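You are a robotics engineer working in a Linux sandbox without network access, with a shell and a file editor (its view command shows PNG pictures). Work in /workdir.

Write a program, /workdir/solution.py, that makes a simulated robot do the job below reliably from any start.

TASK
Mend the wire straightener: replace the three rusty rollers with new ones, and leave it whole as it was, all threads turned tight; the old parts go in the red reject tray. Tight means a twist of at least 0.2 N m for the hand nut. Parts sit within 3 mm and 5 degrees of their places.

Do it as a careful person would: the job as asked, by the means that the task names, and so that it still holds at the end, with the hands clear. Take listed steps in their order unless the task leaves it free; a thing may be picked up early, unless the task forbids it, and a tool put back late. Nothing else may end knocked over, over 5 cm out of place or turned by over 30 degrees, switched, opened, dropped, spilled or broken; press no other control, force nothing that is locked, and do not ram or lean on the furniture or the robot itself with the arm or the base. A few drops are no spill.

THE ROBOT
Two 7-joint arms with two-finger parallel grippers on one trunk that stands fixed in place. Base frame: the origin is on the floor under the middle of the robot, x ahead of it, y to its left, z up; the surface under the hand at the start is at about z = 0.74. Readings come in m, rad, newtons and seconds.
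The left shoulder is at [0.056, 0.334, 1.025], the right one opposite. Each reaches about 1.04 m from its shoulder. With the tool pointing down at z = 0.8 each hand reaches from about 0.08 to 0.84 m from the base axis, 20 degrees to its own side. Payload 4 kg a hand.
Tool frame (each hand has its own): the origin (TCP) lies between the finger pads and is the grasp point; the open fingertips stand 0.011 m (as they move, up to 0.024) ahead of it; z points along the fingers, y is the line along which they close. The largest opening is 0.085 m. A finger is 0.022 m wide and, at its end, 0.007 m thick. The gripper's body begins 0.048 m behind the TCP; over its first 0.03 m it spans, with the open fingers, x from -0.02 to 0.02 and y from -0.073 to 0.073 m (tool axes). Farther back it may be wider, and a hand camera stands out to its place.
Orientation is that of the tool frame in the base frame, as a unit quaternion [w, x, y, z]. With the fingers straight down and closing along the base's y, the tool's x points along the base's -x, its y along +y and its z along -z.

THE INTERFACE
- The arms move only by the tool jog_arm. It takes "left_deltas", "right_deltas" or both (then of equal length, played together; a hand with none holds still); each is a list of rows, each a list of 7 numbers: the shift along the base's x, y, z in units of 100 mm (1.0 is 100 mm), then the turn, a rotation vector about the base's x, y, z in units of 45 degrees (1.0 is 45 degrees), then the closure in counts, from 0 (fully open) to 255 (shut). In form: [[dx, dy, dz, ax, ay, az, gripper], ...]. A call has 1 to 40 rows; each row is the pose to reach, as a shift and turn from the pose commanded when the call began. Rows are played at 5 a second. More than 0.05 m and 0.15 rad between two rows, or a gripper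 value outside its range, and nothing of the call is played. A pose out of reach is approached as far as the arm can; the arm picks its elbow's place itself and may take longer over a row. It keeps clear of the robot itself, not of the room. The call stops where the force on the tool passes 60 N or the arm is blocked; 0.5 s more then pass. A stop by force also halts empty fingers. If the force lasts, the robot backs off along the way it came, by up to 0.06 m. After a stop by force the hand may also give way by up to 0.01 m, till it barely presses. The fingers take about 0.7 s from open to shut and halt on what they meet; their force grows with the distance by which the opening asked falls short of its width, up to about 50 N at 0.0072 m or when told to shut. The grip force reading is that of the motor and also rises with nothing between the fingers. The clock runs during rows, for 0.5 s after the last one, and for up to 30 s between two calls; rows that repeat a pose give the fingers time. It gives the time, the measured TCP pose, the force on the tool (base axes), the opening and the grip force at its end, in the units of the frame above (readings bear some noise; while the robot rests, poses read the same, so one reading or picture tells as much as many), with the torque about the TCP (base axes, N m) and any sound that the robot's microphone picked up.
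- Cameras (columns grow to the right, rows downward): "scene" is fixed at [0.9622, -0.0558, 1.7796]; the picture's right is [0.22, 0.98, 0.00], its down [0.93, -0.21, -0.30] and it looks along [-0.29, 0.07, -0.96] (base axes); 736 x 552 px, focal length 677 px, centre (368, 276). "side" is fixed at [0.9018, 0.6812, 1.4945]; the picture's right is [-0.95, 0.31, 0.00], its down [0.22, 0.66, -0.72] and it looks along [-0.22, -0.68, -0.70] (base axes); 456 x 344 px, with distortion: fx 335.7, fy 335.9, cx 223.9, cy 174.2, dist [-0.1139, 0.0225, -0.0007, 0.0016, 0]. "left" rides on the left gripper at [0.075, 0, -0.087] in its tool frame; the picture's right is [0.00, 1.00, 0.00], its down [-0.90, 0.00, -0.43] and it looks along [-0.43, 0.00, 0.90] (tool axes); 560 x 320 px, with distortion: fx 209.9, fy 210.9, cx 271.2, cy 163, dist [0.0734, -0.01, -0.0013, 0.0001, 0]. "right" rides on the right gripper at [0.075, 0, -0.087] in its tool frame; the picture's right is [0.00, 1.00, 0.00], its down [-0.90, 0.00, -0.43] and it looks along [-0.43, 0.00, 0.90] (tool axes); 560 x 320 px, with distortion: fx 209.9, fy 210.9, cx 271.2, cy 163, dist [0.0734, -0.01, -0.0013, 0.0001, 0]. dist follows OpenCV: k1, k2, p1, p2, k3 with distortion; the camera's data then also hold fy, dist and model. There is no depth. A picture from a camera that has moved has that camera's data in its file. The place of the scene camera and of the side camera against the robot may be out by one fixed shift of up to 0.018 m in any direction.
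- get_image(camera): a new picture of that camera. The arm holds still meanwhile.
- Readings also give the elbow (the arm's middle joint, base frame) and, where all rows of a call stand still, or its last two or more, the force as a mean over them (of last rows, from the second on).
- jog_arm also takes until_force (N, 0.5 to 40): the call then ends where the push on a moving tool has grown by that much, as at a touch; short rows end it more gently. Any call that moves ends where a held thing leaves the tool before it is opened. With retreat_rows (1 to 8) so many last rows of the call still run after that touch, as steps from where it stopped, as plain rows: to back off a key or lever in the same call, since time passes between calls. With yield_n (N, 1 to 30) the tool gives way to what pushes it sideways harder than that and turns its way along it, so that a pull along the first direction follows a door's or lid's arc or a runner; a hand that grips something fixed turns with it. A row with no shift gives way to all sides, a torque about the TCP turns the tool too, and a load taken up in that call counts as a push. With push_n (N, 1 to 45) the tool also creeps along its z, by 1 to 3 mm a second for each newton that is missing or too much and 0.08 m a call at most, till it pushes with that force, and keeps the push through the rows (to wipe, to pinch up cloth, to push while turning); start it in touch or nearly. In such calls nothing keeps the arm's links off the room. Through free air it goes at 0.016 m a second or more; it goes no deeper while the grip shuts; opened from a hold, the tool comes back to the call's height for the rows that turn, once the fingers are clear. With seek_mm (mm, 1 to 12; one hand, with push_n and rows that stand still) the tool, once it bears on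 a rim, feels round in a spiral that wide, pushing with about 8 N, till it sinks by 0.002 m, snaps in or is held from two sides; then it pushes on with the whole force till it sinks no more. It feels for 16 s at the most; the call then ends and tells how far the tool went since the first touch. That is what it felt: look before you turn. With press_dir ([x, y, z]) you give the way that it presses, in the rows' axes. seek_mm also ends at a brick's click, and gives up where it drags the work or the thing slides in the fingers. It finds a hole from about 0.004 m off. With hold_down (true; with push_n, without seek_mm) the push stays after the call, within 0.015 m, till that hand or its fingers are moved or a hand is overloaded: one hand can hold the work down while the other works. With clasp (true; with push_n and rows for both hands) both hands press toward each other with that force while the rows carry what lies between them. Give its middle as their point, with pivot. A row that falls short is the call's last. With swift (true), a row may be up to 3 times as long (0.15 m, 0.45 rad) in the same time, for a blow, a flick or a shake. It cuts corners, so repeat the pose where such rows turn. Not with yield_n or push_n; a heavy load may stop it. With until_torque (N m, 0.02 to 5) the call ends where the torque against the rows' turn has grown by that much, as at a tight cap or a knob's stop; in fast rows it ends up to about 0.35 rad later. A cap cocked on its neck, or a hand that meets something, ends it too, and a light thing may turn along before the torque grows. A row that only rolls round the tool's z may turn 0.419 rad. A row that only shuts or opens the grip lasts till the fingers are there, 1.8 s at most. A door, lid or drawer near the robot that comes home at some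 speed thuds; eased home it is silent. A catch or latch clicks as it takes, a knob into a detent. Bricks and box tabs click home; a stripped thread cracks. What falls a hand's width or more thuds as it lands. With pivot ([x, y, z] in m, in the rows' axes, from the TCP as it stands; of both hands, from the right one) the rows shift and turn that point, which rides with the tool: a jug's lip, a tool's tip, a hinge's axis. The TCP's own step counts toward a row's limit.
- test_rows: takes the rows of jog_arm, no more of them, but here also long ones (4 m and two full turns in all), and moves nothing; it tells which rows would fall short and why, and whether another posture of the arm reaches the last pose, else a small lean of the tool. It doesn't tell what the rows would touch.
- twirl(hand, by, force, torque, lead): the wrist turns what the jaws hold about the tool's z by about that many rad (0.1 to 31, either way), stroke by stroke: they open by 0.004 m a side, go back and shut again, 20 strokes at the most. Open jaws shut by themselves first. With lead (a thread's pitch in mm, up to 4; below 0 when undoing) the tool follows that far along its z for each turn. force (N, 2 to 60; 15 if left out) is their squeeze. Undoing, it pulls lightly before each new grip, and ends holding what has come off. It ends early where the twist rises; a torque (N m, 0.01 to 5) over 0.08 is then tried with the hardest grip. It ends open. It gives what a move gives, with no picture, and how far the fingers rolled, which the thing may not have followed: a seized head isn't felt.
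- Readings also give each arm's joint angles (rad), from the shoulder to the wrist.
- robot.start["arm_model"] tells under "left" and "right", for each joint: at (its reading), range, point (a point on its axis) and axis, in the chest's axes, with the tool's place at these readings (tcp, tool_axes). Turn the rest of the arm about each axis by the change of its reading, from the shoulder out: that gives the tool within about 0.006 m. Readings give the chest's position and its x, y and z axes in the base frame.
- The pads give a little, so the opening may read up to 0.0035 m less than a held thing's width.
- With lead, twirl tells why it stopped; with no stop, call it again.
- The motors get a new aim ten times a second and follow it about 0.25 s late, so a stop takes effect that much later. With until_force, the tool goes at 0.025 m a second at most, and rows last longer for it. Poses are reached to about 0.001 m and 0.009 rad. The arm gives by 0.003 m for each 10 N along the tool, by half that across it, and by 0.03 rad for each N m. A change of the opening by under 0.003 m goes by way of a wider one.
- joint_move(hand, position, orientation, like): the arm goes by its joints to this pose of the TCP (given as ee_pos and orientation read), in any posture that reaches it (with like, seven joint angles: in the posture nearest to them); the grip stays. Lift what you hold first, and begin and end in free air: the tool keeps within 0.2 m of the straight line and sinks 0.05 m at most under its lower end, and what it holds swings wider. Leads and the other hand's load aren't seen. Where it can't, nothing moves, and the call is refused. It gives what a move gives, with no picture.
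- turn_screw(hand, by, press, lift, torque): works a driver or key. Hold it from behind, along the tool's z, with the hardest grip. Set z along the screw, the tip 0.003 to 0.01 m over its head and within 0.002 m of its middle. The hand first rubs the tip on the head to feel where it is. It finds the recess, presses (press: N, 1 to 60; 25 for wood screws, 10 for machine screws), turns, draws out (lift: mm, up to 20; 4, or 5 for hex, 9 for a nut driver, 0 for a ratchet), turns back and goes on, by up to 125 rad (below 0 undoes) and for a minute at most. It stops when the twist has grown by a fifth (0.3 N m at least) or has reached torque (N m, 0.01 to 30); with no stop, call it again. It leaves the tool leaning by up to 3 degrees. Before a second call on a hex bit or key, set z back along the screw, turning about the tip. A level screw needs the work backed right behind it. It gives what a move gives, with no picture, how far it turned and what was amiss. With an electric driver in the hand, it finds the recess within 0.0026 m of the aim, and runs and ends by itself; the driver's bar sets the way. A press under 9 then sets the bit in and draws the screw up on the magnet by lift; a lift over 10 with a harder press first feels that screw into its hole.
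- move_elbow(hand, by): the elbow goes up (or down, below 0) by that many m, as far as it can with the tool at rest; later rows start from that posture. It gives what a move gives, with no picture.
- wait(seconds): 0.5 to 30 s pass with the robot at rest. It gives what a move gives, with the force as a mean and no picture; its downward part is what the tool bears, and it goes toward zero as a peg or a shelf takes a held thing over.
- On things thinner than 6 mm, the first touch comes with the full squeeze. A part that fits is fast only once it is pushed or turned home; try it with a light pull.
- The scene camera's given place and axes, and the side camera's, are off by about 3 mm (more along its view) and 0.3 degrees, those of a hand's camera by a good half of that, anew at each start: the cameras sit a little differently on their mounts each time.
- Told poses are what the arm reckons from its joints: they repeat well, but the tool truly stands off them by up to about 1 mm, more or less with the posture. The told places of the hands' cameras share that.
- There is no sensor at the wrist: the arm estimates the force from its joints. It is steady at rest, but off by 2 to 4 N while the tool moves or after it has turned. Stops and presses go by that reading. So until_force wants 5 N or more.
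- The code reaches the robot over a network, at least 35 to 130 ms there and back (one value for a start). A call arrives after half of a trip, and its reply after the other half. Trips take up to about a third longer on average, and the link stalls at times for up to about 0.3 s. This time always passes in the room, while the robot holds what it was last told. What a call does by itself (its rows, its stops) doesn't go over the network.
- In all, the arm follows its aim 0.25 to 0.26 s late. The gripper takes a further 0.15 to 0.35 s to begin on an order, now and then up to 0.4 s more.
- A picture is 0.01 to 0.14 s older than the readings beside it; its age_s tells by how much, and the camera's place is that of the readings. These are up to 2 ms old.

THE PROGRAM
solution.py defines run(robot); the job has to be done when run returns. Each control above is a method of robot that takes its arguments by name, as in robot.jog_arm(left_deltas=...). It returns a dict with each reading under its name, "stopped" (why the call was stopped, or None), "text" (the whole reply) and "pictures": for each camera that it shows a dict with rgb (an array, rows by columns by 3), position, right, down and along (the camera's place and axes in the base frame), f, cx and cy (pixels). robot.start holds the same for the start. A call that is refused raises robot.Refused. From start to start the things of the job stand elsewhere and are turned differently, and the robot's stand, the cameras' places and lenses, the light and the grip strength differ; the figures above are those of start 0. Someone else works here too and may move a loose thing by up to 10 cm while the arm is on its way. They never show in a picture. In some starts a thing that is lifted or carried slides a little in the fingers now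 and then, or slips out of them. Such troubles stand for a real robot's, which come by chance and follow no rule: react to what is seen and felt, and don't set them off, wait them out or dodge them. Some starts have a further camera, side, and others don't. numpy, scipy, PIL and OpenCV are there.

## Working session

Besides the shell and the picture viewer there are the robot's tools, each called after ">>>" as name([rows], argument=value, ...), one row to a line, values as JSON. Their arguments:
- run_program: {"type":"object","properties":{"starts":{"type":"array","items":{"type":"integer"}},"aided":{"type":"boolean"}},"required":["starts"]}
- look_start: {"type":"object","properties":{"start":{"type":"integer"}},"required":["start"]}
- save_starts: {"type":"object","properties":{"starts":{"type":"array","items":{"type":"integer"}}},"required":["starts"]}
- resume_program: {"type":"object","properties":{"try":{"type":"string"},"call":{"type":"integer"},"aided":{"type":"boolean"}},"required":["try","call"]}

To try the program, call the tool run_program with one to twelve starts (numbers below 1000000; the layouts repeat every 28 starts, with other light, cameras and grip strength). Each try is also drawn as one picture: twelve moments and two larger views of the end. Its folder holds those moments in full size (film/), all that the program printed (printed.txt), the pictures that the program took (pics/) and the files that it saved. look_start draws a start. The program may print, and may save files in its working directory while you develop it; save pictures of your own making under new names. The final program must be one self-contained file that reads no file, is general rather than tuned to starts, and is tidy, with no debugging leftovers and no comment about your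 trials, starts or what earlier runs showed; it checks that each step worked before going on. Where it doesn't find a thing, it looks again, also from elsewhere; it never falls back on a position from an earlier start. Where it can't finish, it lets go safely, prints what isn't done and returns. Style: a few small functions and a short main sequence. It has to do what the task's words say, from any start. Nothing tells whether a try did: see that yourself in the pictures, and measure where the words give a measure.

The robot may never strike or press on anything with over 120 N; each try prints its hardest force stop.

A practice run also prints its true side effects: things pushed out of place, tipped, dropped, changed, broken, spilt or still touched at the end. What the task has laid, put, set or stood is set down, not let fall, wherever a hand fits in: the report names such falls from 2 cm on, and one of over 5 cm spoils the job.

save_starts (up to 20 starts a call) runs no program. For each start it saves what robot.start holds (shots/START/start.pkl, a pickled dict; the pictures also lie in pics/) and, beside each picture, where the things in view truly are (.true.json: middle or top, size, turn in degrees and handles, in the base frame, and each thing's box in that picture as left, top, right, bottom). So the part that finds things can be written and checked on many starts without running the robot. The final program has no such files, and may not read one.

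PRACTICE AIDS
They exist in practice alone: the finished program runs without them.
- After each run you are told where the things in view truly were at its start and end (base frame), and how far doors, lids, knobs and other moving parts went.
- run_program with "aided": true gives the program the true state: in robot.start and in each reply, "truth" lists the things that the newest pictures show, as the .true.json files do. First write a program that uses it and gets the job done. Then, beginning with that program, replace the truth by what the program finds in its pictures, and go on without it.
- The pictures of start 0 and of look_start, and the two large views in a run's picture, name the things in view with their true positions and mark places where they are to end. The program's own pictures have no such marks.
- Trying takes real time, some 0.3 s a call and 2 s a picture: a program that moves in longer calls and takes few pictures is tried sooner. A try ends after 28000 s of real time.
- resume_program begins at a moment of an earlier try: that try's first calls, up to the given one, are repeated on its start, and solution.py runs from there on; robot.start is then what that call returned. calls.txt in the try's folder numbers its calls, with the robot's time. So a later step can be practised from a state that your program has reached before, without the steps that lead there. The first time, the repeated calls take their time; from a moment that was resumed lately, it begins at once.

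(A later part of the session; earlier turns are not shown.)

View /workdir/v/a.png

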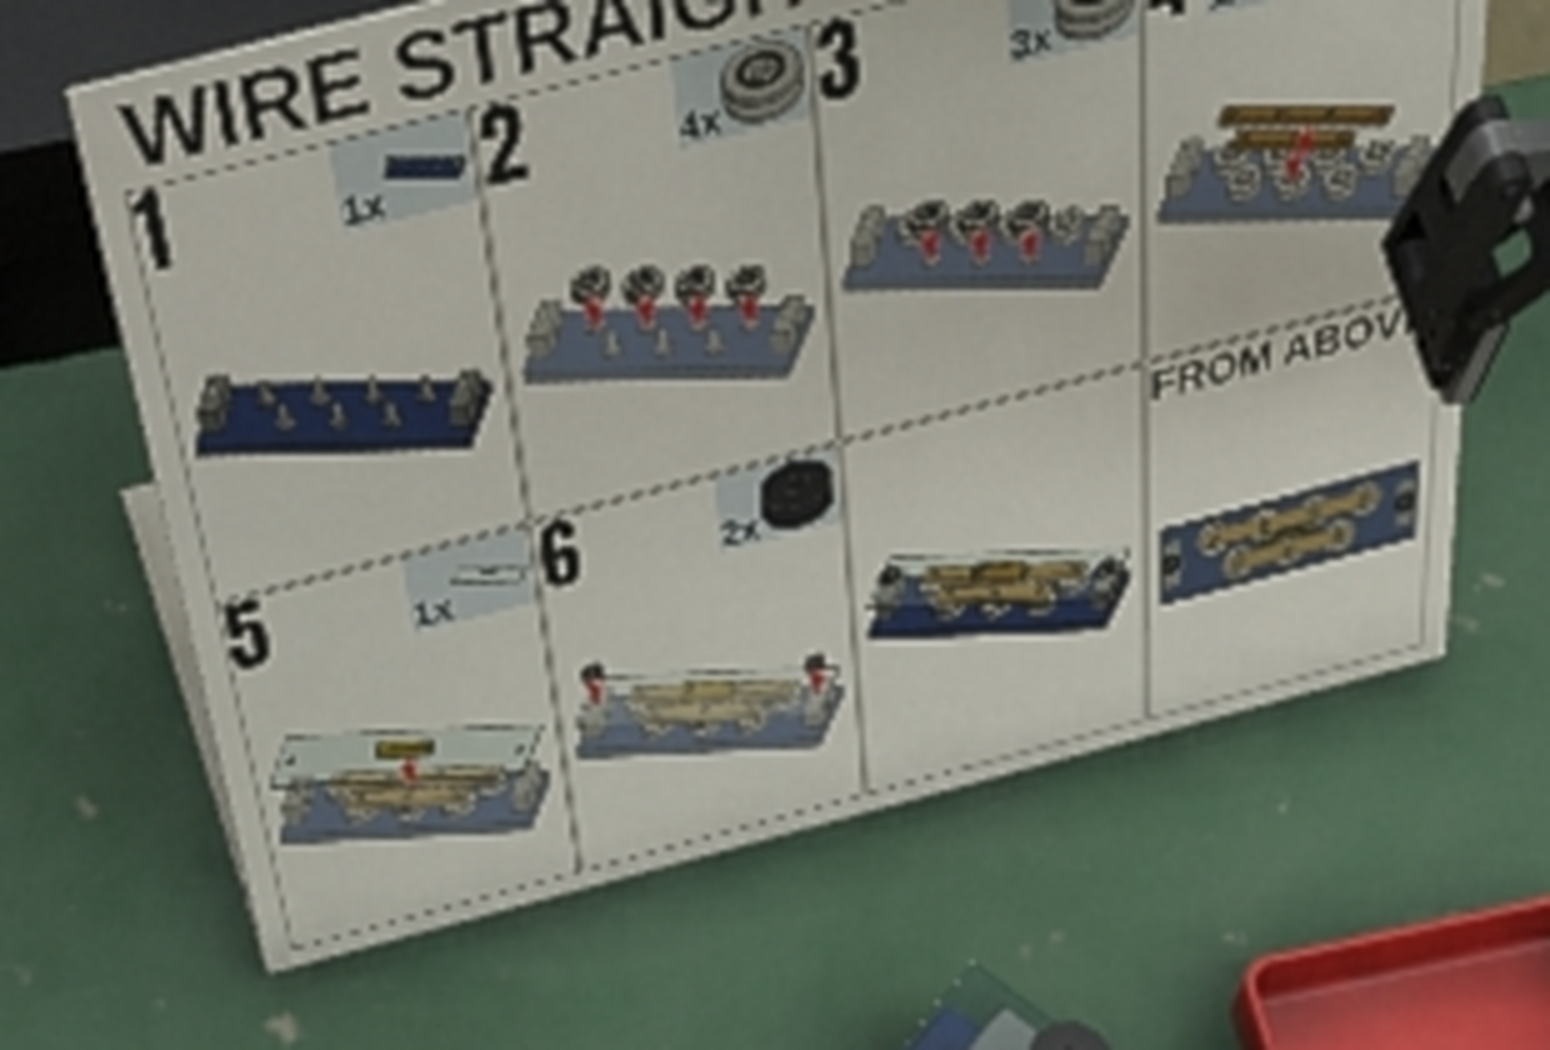

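View /workdir/v/b.png

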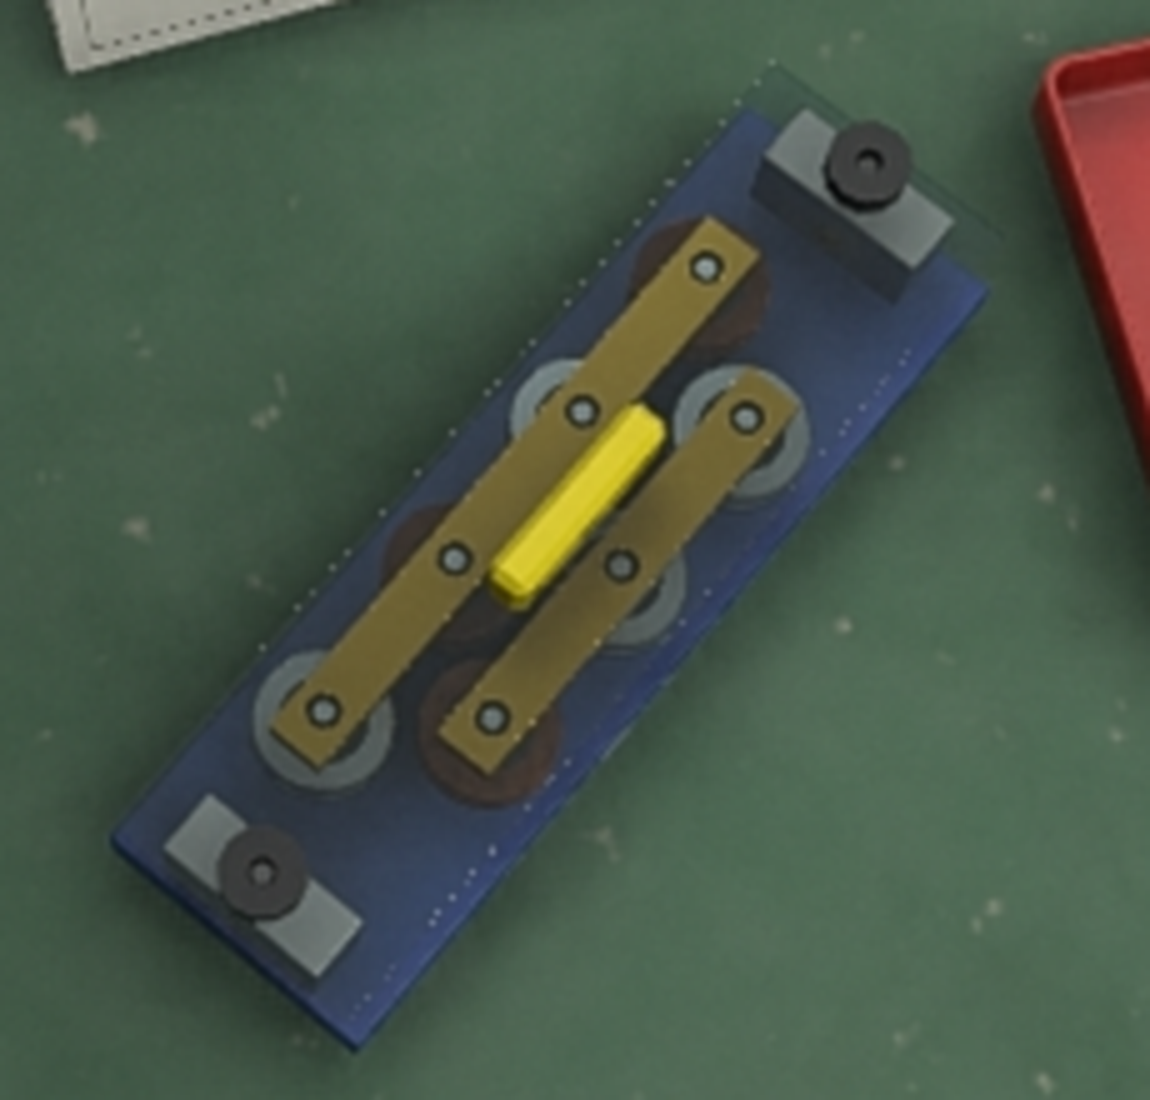

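View /workdir/v/c.png

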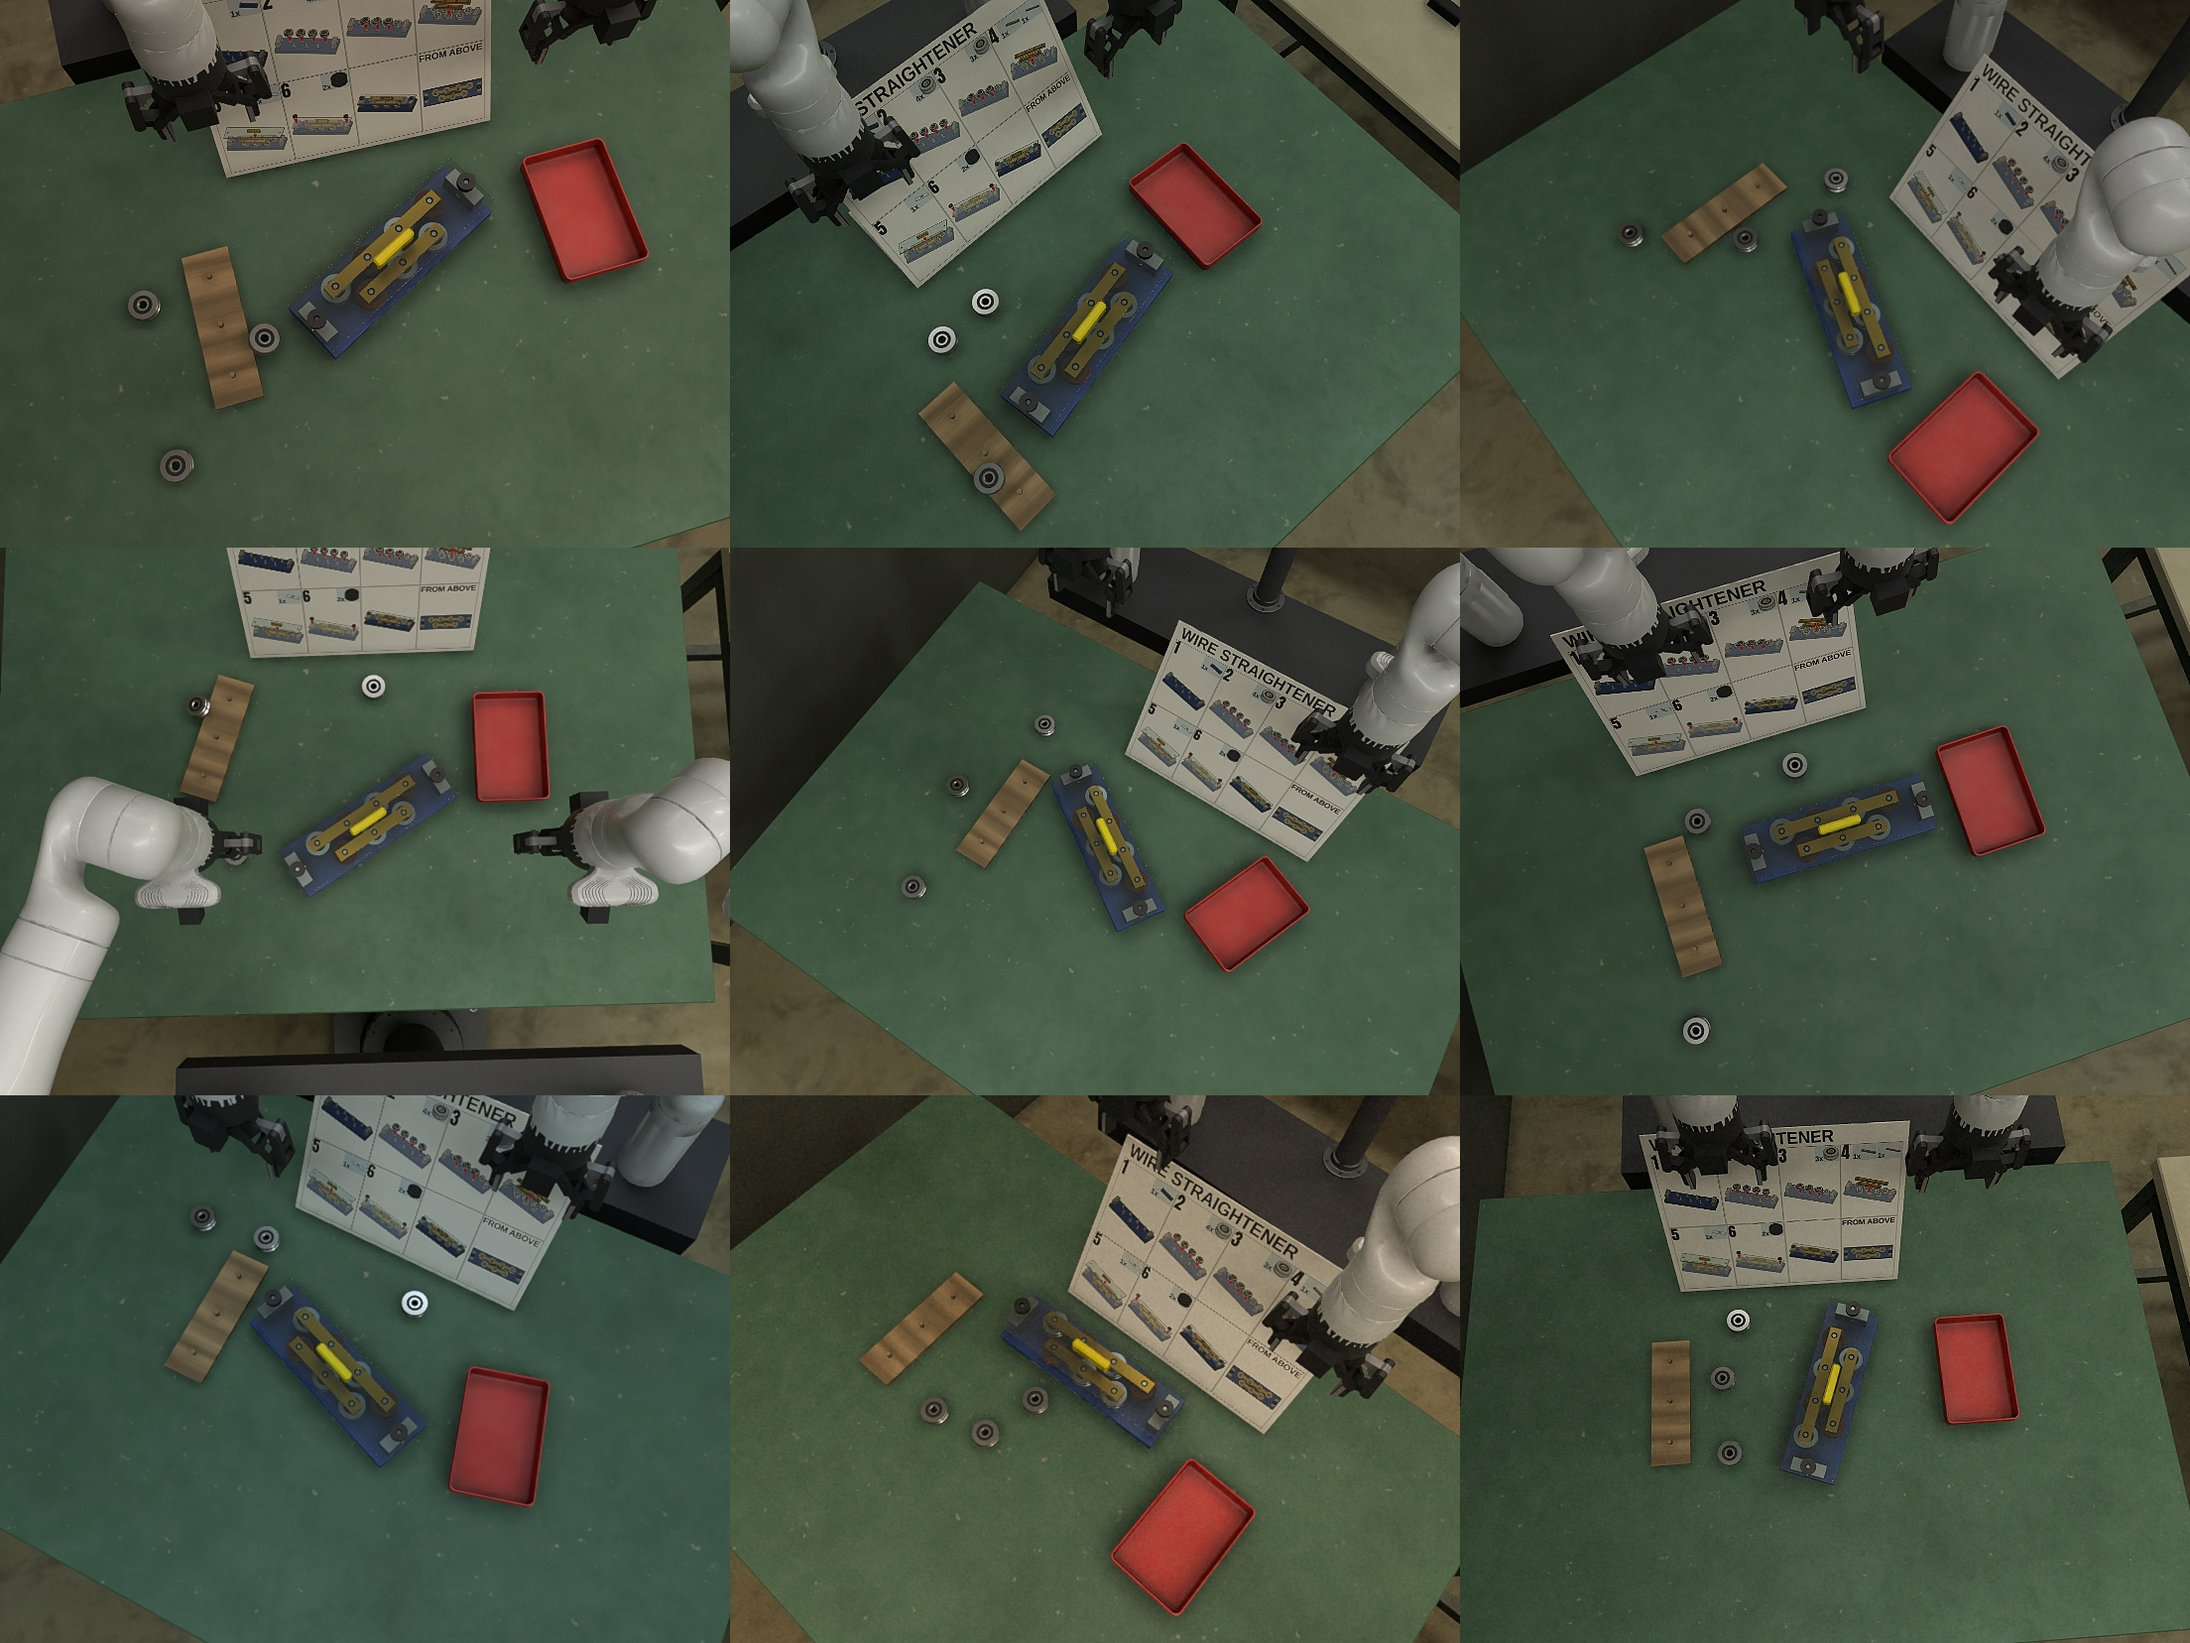

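```bash
cd /workdir; cat > t.py <<'E'
import pickle, numpy as np, json, glob
from PIL import Image
for i in range(40):
    s=pickle.load(open(f'shots/{i}/start.pkl','rb'))
    th={}
    for f in glob.glob(f'shots/{i}/pics/*.true.json'):
        for t in json.load(open(f))['things']: th[(t['name'],tuple(t['centre']))]=t
    th=list(th.values())
    b=[t for t in th if t['name']=='straightener body'][0]
    a=np.radians(b['yaw']);R=np.array([[np.cos(a),np.sin(a)],[-np.sin(a),np.cos(a)]])
    loc=lambda t:tuple(int(x) for x in np.round(1000*R@(np.array(t['centre'][:2])-b['centre'][:2])))
    new=[(t['centre'],t['tilt']) for t in th if t['name']=='grooved roller' and (abs(loc(t)[1])>30 or abs(loc(t)[0])>150)]
    print(i,b['centre'],b['yaw'],b['size'] if b['size']!=[0.32,0.1,0.071] else '',sorted(loc(t) for t in th if t['name']=='rusty roller'),new, 'side' in s['pictures'])
W=Image.new('RGB',(490*4,368*5))
for i in range(18): W.paste(Image.open(f'shots/{i+10}/pics/000_scene.png').resize((490,368),Image.LANCZOS),(490*(i%4),368*(i//4)))
W.paste(Image.open(f'shots/28/pics/000_scene.png').resize((490,368),Image.LANCZOS),(490*2,368*4))
W.paste(Image.open(f'shots/32/pics/000_scene.png').resize((490,368),Image.LANCZOS),(490*3,368*4))
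W.save('v/c.png')
E
python3 t.py
```

```text
0 [0.706, 0.094, 0.775] 127.0  [(-62, -19), (-31, 21), (93, 20)] [([0.875, -0.223, 0.749], 0), ([0.691, -0.338, 0.749], 0), ([0.599, -0.118, 0.749], 0)] True
1 [0.626, -0.046, 0.775] 117.0  [(-62, -20), (-31, 20), (93, 21)] [([0.591, -0.412, 0.749], 0), ([0.688, -0.256, 0.754], 15), ([0.824, -0.413, 0.749], 0)] True
2 [0.695, 0.074, 0.775] 105.0  [(-62, -20), (-31, 21), (93, 21)] [([0.55, -0.024, 0.749], 0), ([0.559, -0.113, 0.749], 0), ([0.774, -0.173, 0.759], 0)] True
3 [0.61, -0.08, 0.775] 67.0  [(-61, -19), (-31, 21), (93, 21)] [([0.802, -0.431, 0.749], 0), ([0.46, -0.277, 0.749], 0), ([0.658, -0.291, 0.749], 0)] True
4 [0.584, 0.113, 0.775] -58.0  [(-63, -21), (-31, 20), (92, 20)] [([0.539, 0.353, 0.749], 0), ([0.84, 0.096, 0.749], 0), ([0.812, 0.421, 0.755], 17)] True
5 [0.654, 0.001, 0.775] 56.0  [(-62, -19), (-31, 20), (93, 20)] [([0.495, -0.248, 0.749], 0), ([0.704, -0.322, 0.749], 0), ([0.917, -0.268, 0.749], 0)] True
6 [0.609, 0.133, 0.775] 89.0  [(-62, -20), (-30, 20), (93, 20)] [([0.481, 0.096, 0.749], 0), ([0.853, -0.197, 0.749], 0), ([0.521, -0.093, 0.749], 0)] True
7 [0.655, 0.014, 0.775] 68.0  [(-62, -20), (-32, 20), (93, 21)] [([0.492, -0.203, 0.749], 0), ([0.49, 0.077, 0.749], 0), ([0.505, -0.322, 0.749], 0)] True
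8 [0.617, -0.085, 0.775] 93.0  [(-61, -20), (-31, 20), (93, 20)] [([0.815, -0.14, 0.749], 0), ([0.719, -0.118, 0.749], 0), ([0.843, -0.23, 0.749], 0)] True
9 [0.654, -0.067, 0.775] 160.0  [(-62, -20), (-31, 20), (93, 21)] [([0.615, -0.264, 0.749], 0), ([0.505, -0.231, 0.749], 0), ([0.752, -0.254, 0.749], 0)] True
10 [0.646, -0.084, 0.775] 94.0  [(-62, -20), (-31, 20), (94, 21)] [([0.604, -0.466, 0.749], 0), ([0.521, -0.238, 0.749], 0), ([0.867, -0.32, 0.749], 0)] True
11 [0.64, 0.005, 0.775] 99.0  [(-62, -21), (-31, 20), (92, 21)] [([0.672, -0.385, 0.749], 0), ([0.425, -0.323, 0.749], 0), ([0.843, -0.039, 0.749], 0)] True
12 [0.66, -0.005, 0.775] 70.0  [(-63, -20), (-32, 20), (93, 20)] [([0.852, -0.185, 0.749], 0), ([0.547, -0.377, 0.749], 0), ([0.629, -0.271, 0.757], 23)] True
13 [0.569, 0.019, 0.775] 89.0  [(-62, -20), (-31, 19), (93, 21)] [([0.668, -0.37, 0.749], 0), ([0.679, -0.078, 0.749], 0), ([0.394, -0.313, 0.749], 0)] True
14 [0.535, -0.028, 0.775] 97.0  [(-61, -21), (-31, 20), (93, 21)] [([0.573, -0.408, 0.749], 0), ([0.708, -0.091, 0.749], 0), ([0.885, -0.165, 0.758], 26)] True
15 [0.708, -0.063, 0.775] -90.0  [(-62, -20), (-31, 20), (93, 19)] [([0.831, 0.108, 0.749], 0), ([0.616, 0.307, 0.749], 0), ([0.817, -0.011, 0.749], 0)] True
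16 [0.632, -0.075, 0.775] 83.0  [(-62, -20), (-31, 20), (93, 20)] [([0.612, -0.466, 0.749], 0), ([0.771, -0.251, 0.754], 15), ([0.916, -0.294, 0.749], 0)] True
17 [0.555, -0.033, 0.775] 86.0  [(-62, -20), (-31, 20), (93, 21)] [([0.708, -0.365, 0.749], 0), ([0.499, -0.285, 0.749], 0), ([0.631, -0.271, 0.759], 0)] True
18 [0.701, -0.06, 0.775] 92.0  [(-62, -21), (-31, 19), (93, 21)] [([0.646, -0.43, 0.749], 0), ([0.534, -0.263, 0.749], 0), ([0.867, -0.349, 0.749], 0)] True
19 [0.668, -0.02, 0.775] 142.0  [(-62, -20), (-31, 20), (93, 21)] [([0.494, -0.278, 0.749], 0), ([0.597, -0.21, 0.749], 0), ([0.881, -0.342, 0.749], 0)] True
20 [0.692, 0.053, 0.775] -92.0  [(-61, -20), (-31, 20), (93, 19)] [([1.017, 0.303, 0.749], 0), ([0.597, 0.264, 0.749], 0), ([0.803, 0.196, 0.749], 0)] True
21 [0.625, -0.097, 0.775] 110.0  [(-61, -19), (-31, 21), (93, 19)] [([0.518, -0.357, 0.749], 0), ([0.603, -0.409, 0.755], 17), ([0.904, -0.319, 0.749], 0)] True
22 [0.617, 0.0, 0.775] 137.0  [(-62, -20), (-31, 20), (93, 19)] [([0.777, -0.21, 0.749], 0), ([0.63, -0.205, 0.749], 0), ([0.517, -0.428, 0.749], 0)] True
23 [0.669, 0.084, 0.775] 90.0  [(-62, -21), (-31, 19), (93, 20)] [([0.561, -0.075, 0.749], 0), ([0.472, -0.19, 0.749], 0), ([0.866, -0.16, 0.759], 0)] True
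24 [0.637, 0.05, 0.775] 79.0  [(-61, -20), (-30, 20), (93, 20)] [([0.63, -0.196, 0.759], 0), ([0.679, -0.279, 0.749], 0), ([0.835, -0.198, 0.749], 0)] True
25 [0.616, 0.079, 0.775] 86.0  [(-63, -20), (-31, 20), (93, 19)] [([0.457, -0.034, 0.749], 0), ([0.6, -0.294, 0.749], 0), ([0.824, -0.041, 0.749], 0)] True
26 [0.706, -0.061, 0.775] 96.0  [(-62, -21), (-31, 19), (93, 20)] [([0.874, -0.1, 0.749], 0), ([0.648, -0.273, 0.759], 0), ([0.562, -0.281, 0.749], 0)] True
27 [0.604, 0.111, 0.775] -81.0  [(-62, -21), (-31, 19), (92, 20)] [([0.814, 0.286, 0.749], 0), ([0.722, 0.162, 0.749], 0), ([0.652, 0.38, 0.759], 0)] True
28 [0.706, 0.093, 0.775] 127.0  [(-61, -20), (-30, 20), (94, 20)] [([0.875, -0.223, 0.749], 0), ([0.69, -0.338, 0.749], 0), ([0.599, -0.119, 0.749], 0)] True
29 [0.626, -0.046, 0.775] 117.0  [(-62, -20), (-31, 20), (93, 21)] [([0.591, -0.412, 0.749], 0), ([0.688, -0.256, 0.754], 15), ([0.824, -0.413, 0.749], 0)] True
30 [0.695, 0.074, 0.775] 105.0  [(-62, -20), (-31, 21), (93, 21)] [([0.55, -0.024, 0.749], 0), ([0.559, -0.113, 0.749], 0), ([0.774, -0.173, 0.759], 0)] True
31 [0.61, -0.08, 0.775] 67.0  [(-61, -19), (-31, 21), (93, 21)] [([0.802, -0.431, 0.749], 0), ([0.46, -0.277, 0.749], 0), ([0.658, -0.291, 0.749], 0)] True
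32 [0.584, 0.113, 0.775] -58.0  [(-63, -21), (-31, 20), (92, 20)] [([0.539, 0.353, 0.749], 0), ([0.84, 0.096, 0.749], 0), ([0.812, 0.421, 0.755], 17)] True
33 [0.654, 0.001, 0.775] 56.0  [(-63, -19), (-31, 20), (93, 20)] [([0.495, -0.248, 0.749], 0), ([0.704, -0.322, 0.749], 0), ([0.917, -0.268, 0.749], 0)] True
34 [0.609, 0.133, 0.775] 89.0  [(-63, -20), (-31, 20), (93, 20)] [([0.481, 0.096, 0.749], 0), ([0.853, -0.197, 0.749], 0), ([0.521, -0.093, 0.749], 0)] True
35 [0.655, 0.014, 0.775] 68.0  [(-62, -20), (-31, 20), (93, 21)] [([0.492, -0.203, 0.749], 0), ([0.49, 0.077, 0.749], 0), ([0.505, -0.322, 0.749], 0)] True
36 [0.617, -0.085, 0.775] 93.0  [(-61, -20), (-31, 20), (93, 20)] [([0.815, -0.14, 0.749], 0), ([0.719, -0.118, 0.749], 0), ([0.843, -0.23, 0.749], 0)] True
37 [0.654, -0.067, 0.775] 160.0  [(-62, -20), (-31, 20), (94, 20)] [([0.615, -0.263, 0.749], 0), ([0.505, -0.231, 0.749], 0), ([0.752, -0.254, 0.749], 0)] True
38 [0.646, -0.084, 0.775] 94.0  [(-62, -20), (-31, 20), (94, 21)] [([0.604, -0.466, 0.749], 0), ([0.521, -0.238, 0.749], 0), ([0.867, -0.32, 0.749], 0)] True
39 [0.64, 0.005, 0.775] 99.0  [(-62, -21), (-31, 20), (92, 21)] [([0.672, -0.385, 0.749], 0), ([0.425, -0.322, 0.749], 0), ([0.843, -0.039, 0.749], 0)] True
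```

View /workdir/v/c.png

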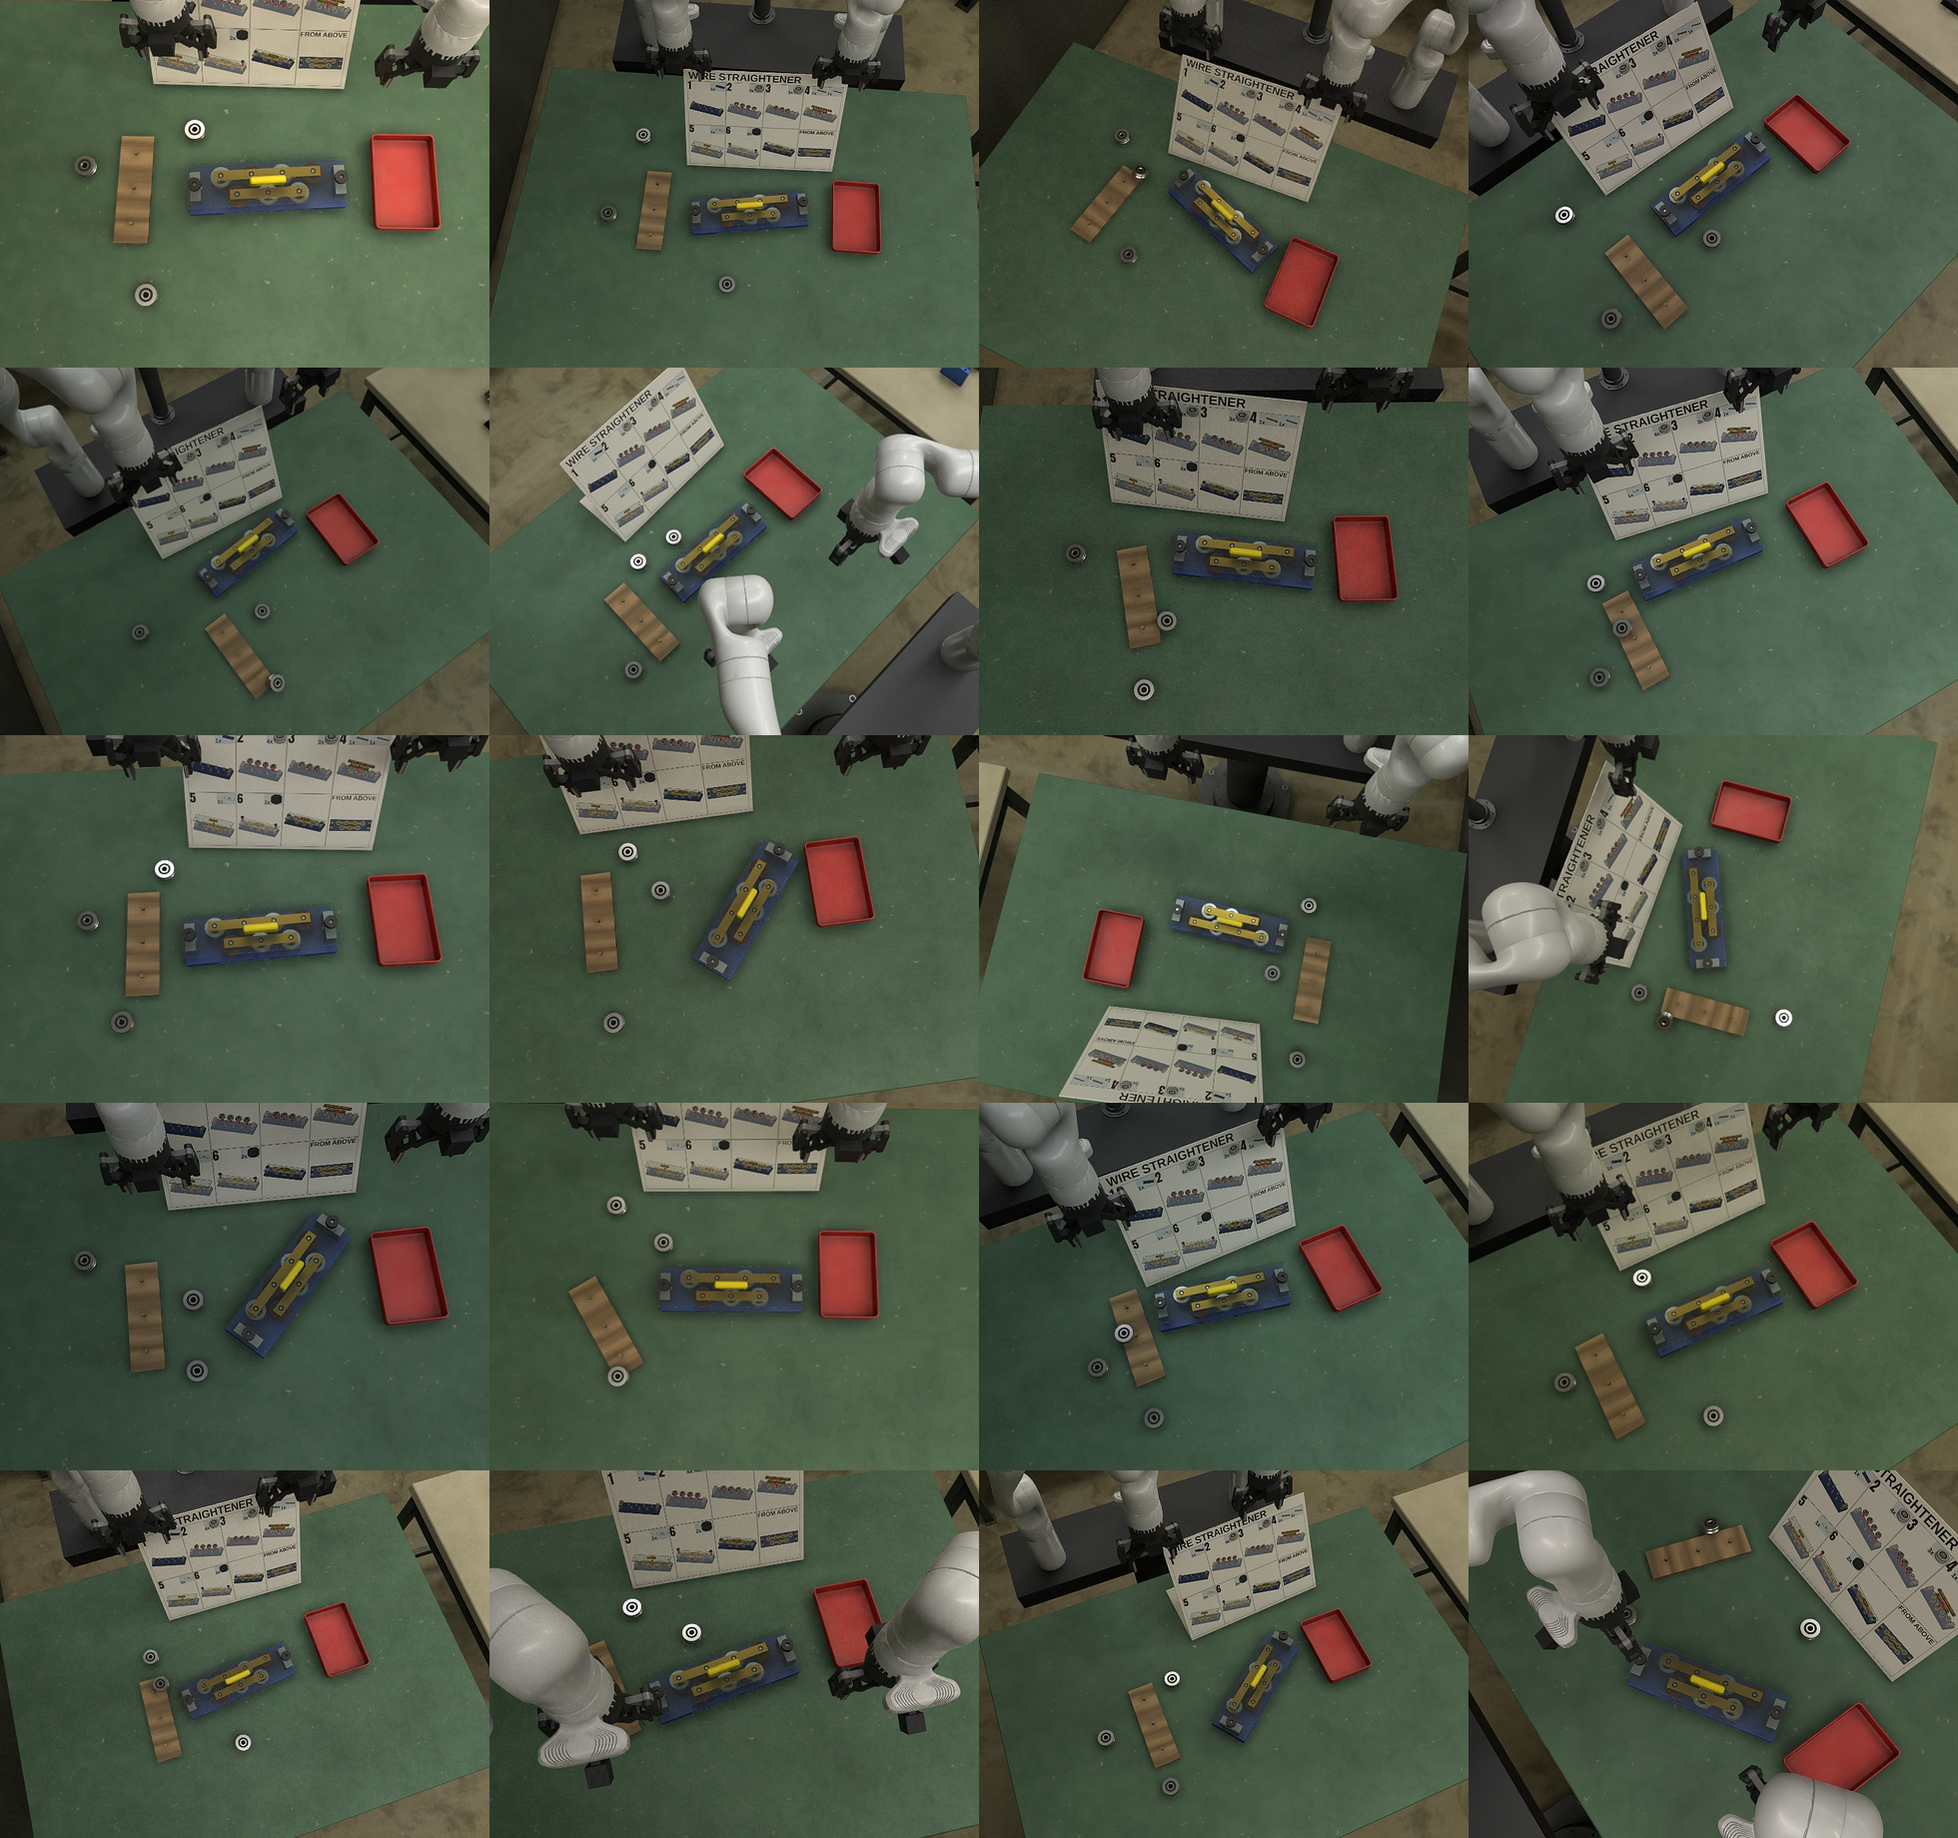

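```bash
cd /workdir; cat > t.py <<'E'
import pickle, numpy as np, json, glob, cv2
np.set_printoptions(precision=3,suppress=True,linewidth=200)
def ray(p,u,v):
    K=np.array([[p['f'],0,p['cx']],[0,p.get('fy',p['f']),p['cy']],[0,0,1]])
    x=cv2.undistortPoints(np.array([[[u,v]]],float),K,np.array(p.get('dist',np.zeros(5))))[0,0]
    d=x[0]*p['right']+x[1]*p['down']+p['along'];return d/np.linalg.norm(d)
def on(p,u,v,z):
    d=ray(p,u,v);return p['position']+d*(z-p['position'][2])/d[2]
s=pickle.load(open('shots/0/start.pkl','rb'));P=s['pictures']
a=on(P['scene'],324,194,.74);b=on(P['scene'],559,130.5,.74);print(a,b,np.linalg.norm(a-b))
print('foot back',on(P['scene'],294,98,.74))
for z in (.9,.95,.98,1.0,1.02):print(on(P['scene'],283.5,17.5,z))
print('board',[on(P['scene'],u,v,.75) for u,v in [(199,266),(243,260),(266,400),(222,407)]])
print('tray',[on(P['scene'],u,v,.77) for u,v in [(517,192),(595,176),(635,297),(553,315)]])
print([on(P['right'],u,v,.74) for u,v in [(337,137),(344,30)]])
for i in range(40):
    s=pickle.load(open(f'shots/{i}/start.pkl','rb'));P=s['pictures']
    print(i,s['left_ee_pos'],s['right_ee_pos'],s['chest position'],P['scene']['position'],P['scene']['f'],P['scene']['rgb'].shape[:2],'dist' in P['scene'],P['left']['f'],P['left']['rgb'].shape[:2],P['left'].get('model'),P['left'].get('dist',[0])[0])
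E
python3 t.py
```

```text
[ 0.492 -0.025  0.74 ] [0.465 0.394 0.74 ] 0.4196014717857446
foot back [ 0.302 -0.039  0.74 ]
[ 0.261 -0.031  0.9  ]
[ 0.301 -0.032  0.95 ]
[ 0.325 -0.033  0.98 ]
[ 0.341 -0.034  1.   ]
[ 0.357 -0.034  1.02 ]
board [array([ 0.575, -0.245,  0.75 ]), array([ 0.581, -0.175,  0.75 ]), array([ 0.808, -0.179,  0.75 ]), array([ 0.804, -0.245,  0.75 ])]
tray [array([0.572, 0.281, 0.77 ]), array([0.572, 0.413, 0.77 ]), array([0.782, 0.408, 0.77 ]), array([0.781, 0.276, 0.77 ])]
[array([ 0.503, -0.02 ,  0.74 ]), array([ 0.311, -0.036,  0.74 ])]
0 [0.515, 0.3582, 1.0059] [0.4309, -0.1619, 1.0888] [-0.0, 0.0, 1.0248] [ 0.962 -0.056  1.78 ] 677.0 (552, 736) False 209.9 (320, 560) radial 0.0734
1 [0.5035, 0.2046, 1.0256] [0.4934, -0.2289, 1.0458] [0.0001, 0.0001, 1.0246] [ 0.893 -0.164  1.779] 728.5 (552, 736) False 209.9 (320, 560) radial 0.0734
2 [0.4761, 0.3255, 1.0096] [0.4543, -0.069, 1.0258] [-0.0, 0.0, 1.0248] [ 0.918 -0.083  1.709] 630.2 (552, 736) False 209.9 (320, 560) radial 0.0734
3 [0.5234, 0.1467, 1.002] [0.4688, -0.2749, 1.0919] [0.0, -0.0, 1.0251] [0.884 0.164 1.727] 634.2 (552, 736) False 209.9 (320, 560) radial 0.0734
4 [0.5337, 0.3293, 1.0024] [0.5248, -0.1419, 1.029] [0.0001, -0.0001, 1.0249] [0.493 0.116 1.798] 583.4 (552, 736) False 209.9 (320, 560) radial 0.0734
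5 [0.477, 0.2609, 1.0769] [0.422, -0.1836, 1.1018] [-0.0001, -0.0002, 1.0247] [0.912 0.157 1.782] 554.3 (552, 736) False 209.9 (320, 560) radial 0.0734
6 [0.3956, 0.2342, 1.1068] [0.375, -0.0289, 1.0764] [-0.0002, 0.0001, 1.0248] [0.712 0.079 1.814] 626.1 (552, 736) False 209.9 (320, 560) radial 0.0734
7 [0.4224, 0.1808, 1.0633] [0.5151, -0.1735, 1.0388] [-0.0002, 0.0, 1.0248] [0.9   0.194 1.758] 649.3 (552, 736) False 209.9 (320, 560) radial 0.0734
8 [0.5127, 0.1794, 1.0093] [0.4254, -0.1741, 1.0625] [-0.0002, 0.0001, 1.0248] [0.9   0.151 1.688] 594.9 (552, 736) False 209.9 (320, 560) radial 0.0734
9 [0.4458, 0.1137, 1.0822] [0.4153, -0.1974, 1.078] [0.0, -0.0, 1.0248] [ 0.873 -0.096  1.734] 554.9 (552, 736) False 209.9 (320, 560) radial 0.0734
10 [0.5227, 0.1487, 1.0062] [0.483, -0.2486, 1.0161] [0.0, -0.0001, 1.0248] [ 0.897 -0.114  1.774] 758.3 (552, 736) False 209.9 (320, 560) radial 0.0734
11 [0.4153, 0.1969, 1.0751] [0.423, -0.1791, 1.0844] [0.0, -0.0, 1.0248] [1.086 0.004 2.085] 758.3 (552, 736) False 209.9 (320, 560) radial 0.0734
12 [0.4342, 0.1517, 1.0672] [0.4156, -0.1961, 1.0847] [0.0, -0.0001, 1.0248] [1.106 0.201 2.025] 758.3 (552, 736) False 209.9 (320, 560) radial 0.0734
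13 [0.5061, 0.2923, 1.0308] [0.4246, -0.177, 1.1047] [0.0001, -0.0, 1.025] [ 0.86  -0.241  1.72 ] 609.3 (552, 736) False 209.9 (320, 560) radial 0.0734
14 [0.4051, 0.2173, 1.107] [0.4189, -0.1898, 1.1031] [0.0001, -0.0001, 1.0247] [ 0.834 -0.219  1.77 ] 544.4 (552, 736) False 209.9 (320, 560) radial 0.0734
15 [0.4477, 0.1041, 1.0641] [0.4142, -0.2005, 1.1021] [0.0001, -0.0002, 1.0248] [0.322 0.232 2.073] 758.3 (552, 736) False 209.9 (320, 560) radial 0.0734
16 [0.4472, 0.1063, 1.0865] [0.4737, -0.2668, 1.0429] [-0.0, 0.0001, 1.0247] [ 0.93  -0.124  1.784] 695.4 (552, 736) False 209.9 (320, 560) radial 0.0734
17 [0.422, 0.1827, 1.0931] [0.4344, -0.1503, 1.0801] [-0.0, 0.0002, 1.0248] [ 0.84  -0.128  1.761] 628.1 (552, 736) False 209.9 (320, 560) radial 0.0734
18 [0.4878, 0.2397, 1.0328] [0.4946, -0.224, 1.0614] [0.0001, -0.0001, 1.0249] [ 1.003 -0.101  1.773] 746.1 (552, 736) False 209.9 (320, 560) radial 0.0734
19 [0.4962, 0.221, 1.032] [0.4826, -0.2516, 1.0436] [-0.0001, 0.0, 1.0248] [ 0.88  -0.073  1.762] 672.2 (552, 736) False 209.9 (320, 560) radial 0.0734
20 [0.4688, 0.2753, 1.0496] [0.442, -0.1274, 1.065] [0.0, 0.0001, 1.025] [0.811 0.059 1.804] 559.8 (552, 736) False 209.9 (320, 560) radial 0.0734
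21 [0.4504, 0.0927, 1.0869] [0.4881, -0.24, 1.0649] [-0.0, -0.0002, 1.0248] [ 0.686 -0.206  1.769] 567.5 (552, 736) False 209.9 (320, 560) radial 0.0734
22 [0.5012, 0.2088, 1.0538] [0.4951, -0.2248, 1.0282] [0.0, -0.0001, 1.0247] [ 0.884 -0.12   1.785] 749.8 (552, 736) False 209.9 (320, 560) radial 0.0734
23 [0.4783, 0.2576, 1.0367] [0.4477, -0.1031, 1.044] [0.0001, 0.0, 1.0249] [0.833 0.099 1.754] 666.1 (552, 736) False 209.9 (320, 560) radial 0.0734
24 [0.4682, 0.2769, 1.0486] [0.5245, -0.1424, 1.0358] [-0.0, 0.0, 1.0249] [ 0.964 -0.07   1.731] 635.8 (552, 736) False 209.9 (320, 560) radial 0.0734
25 [0.4863, 0.3249, 1.0865] [0.4537, -0.0727, 1.0384] [0.0, 0.0001, 1.0248] [ 0.916 -0.089  1.739] 656.3 (552, 736) False 209.9 (320, 560) radial 0.0734
26 [0.4361, 0.145, 1.0967] [0.4275, -0.1693, 1.0933] [-0.0002, 0.0002, 1.0247] [ 0.857 -0.091  1.728] 512.7 (552, 736) False 209.9 (320, 560) radial 0.0734
27 [0.459, 0.2913, 1.0878] [0.4499, -0.0951, 1.034] [0.0, -0.0001, 1.0249] [0.28  0.156 1.719] 695.1 (552, 736) False 209.9 (320, 560) radial 0.0734
28 [0.4067, 0.2145, 1.0963] [0.4533, -0.0769, 1.1059] [0.0001, 0.0, 1.0248] [ 1.154 -0.186  2.061] 758.3 (552, 736) False 209.9 (320, 560) radial 0.0734
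29 [0.4967, 0.2208, 1.0251] [0.4206, -0.1854, 1.0902] [0.0002, -0.0001, 1.0249] [ 0.851 -0.191  1.786] 632.0 (552, 736) False 209.9 (320, 560) radial 0.0734
30 [0.5033, 0.3737, 1.0378] [0.4496, -0.0962, 1.1034] [0.0001, 0.0001, 1.0247] [0.948 0.167 1.721] 589.3 (552, 736) False 209.9 (320, 560) radial 0.0734
31 [0.4458, 0.1131, 1.0793] [0.4201, -0.1877, 1.0752] [-0.0002, 0.0001, 1.0247] [0.856 0.17  1.733] 678.3 (552, 736) False 209.9 (320, 560) radial 0.0734
32 [0.4909, 0.2321, 1.0256] [0.5256, -0.1361, 1.0174] [0.0, -0.0, 1.0248] [ 0.475 -0.063  1.777] 758.3 (552, 736) False 209.9 (320, 560) radial 0.0734
33 [0.4961, 0.2224, 1.0464] [0.506, -0.1979, 1.0512] [0.0, -0.0, 1.0248] [0.993 0.123 1.781] 675.9 (552, 736) False 209.9 (320, 560) radial 0.0734
34 [0.4741, 0.4105, 1.008] [0.4525, -0.0854, 1.043] [0.0001, 0.0001, 1.0249] [0.747 0.118 1.803] 758.3 (552, 736) False 209.9 (320, 560) radial 0.0734
35 [0.4613, 0.288, 1.0171] [0.5202, -0.1561, 1.0113] [-0.0, 0.0001, 1.0248] [1.093 0.238 2.062] 758.3 (552, 736) False 209.9 (320, 560) radial 0.0734
36 [0.5027, 0.2064, 1.0215] [0.4868, -0.2413, 1.0228] [0.0, 0.0002, 1.0249] [ 0.757 -0.091  1.714] 654.6 (552, 736) False 209.9 (320, 560) radial 0.0734
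37 [0.4424, 0.1249, 1.076] [0.417, -0.1938, 1.0883] [0.0001, 0.0, 1.0247] [ 0.8   -0.1    1.748] 506.9 (552, 736) False 209.9 (320, 560) radial 0.0734
38 [0.518, 0.1647, 1.0385] [0.4762, -0.2625, 1.0598] [0.0001, -0.0002, 1.0247] [ 0.706 -0.182  1.801] 611.6 (552, 736) False 209.9 (320, 560) radial 0.0734
39 [0.5118, 0.1818, 1.0105] [0.4361, -0.1458, 1.0706] [-0.0001, 0.0, 1.0249] [1.047 0.096 2.092] 758.3 (552, 736) False 209.9 (320, 560) radial 0.0734
```

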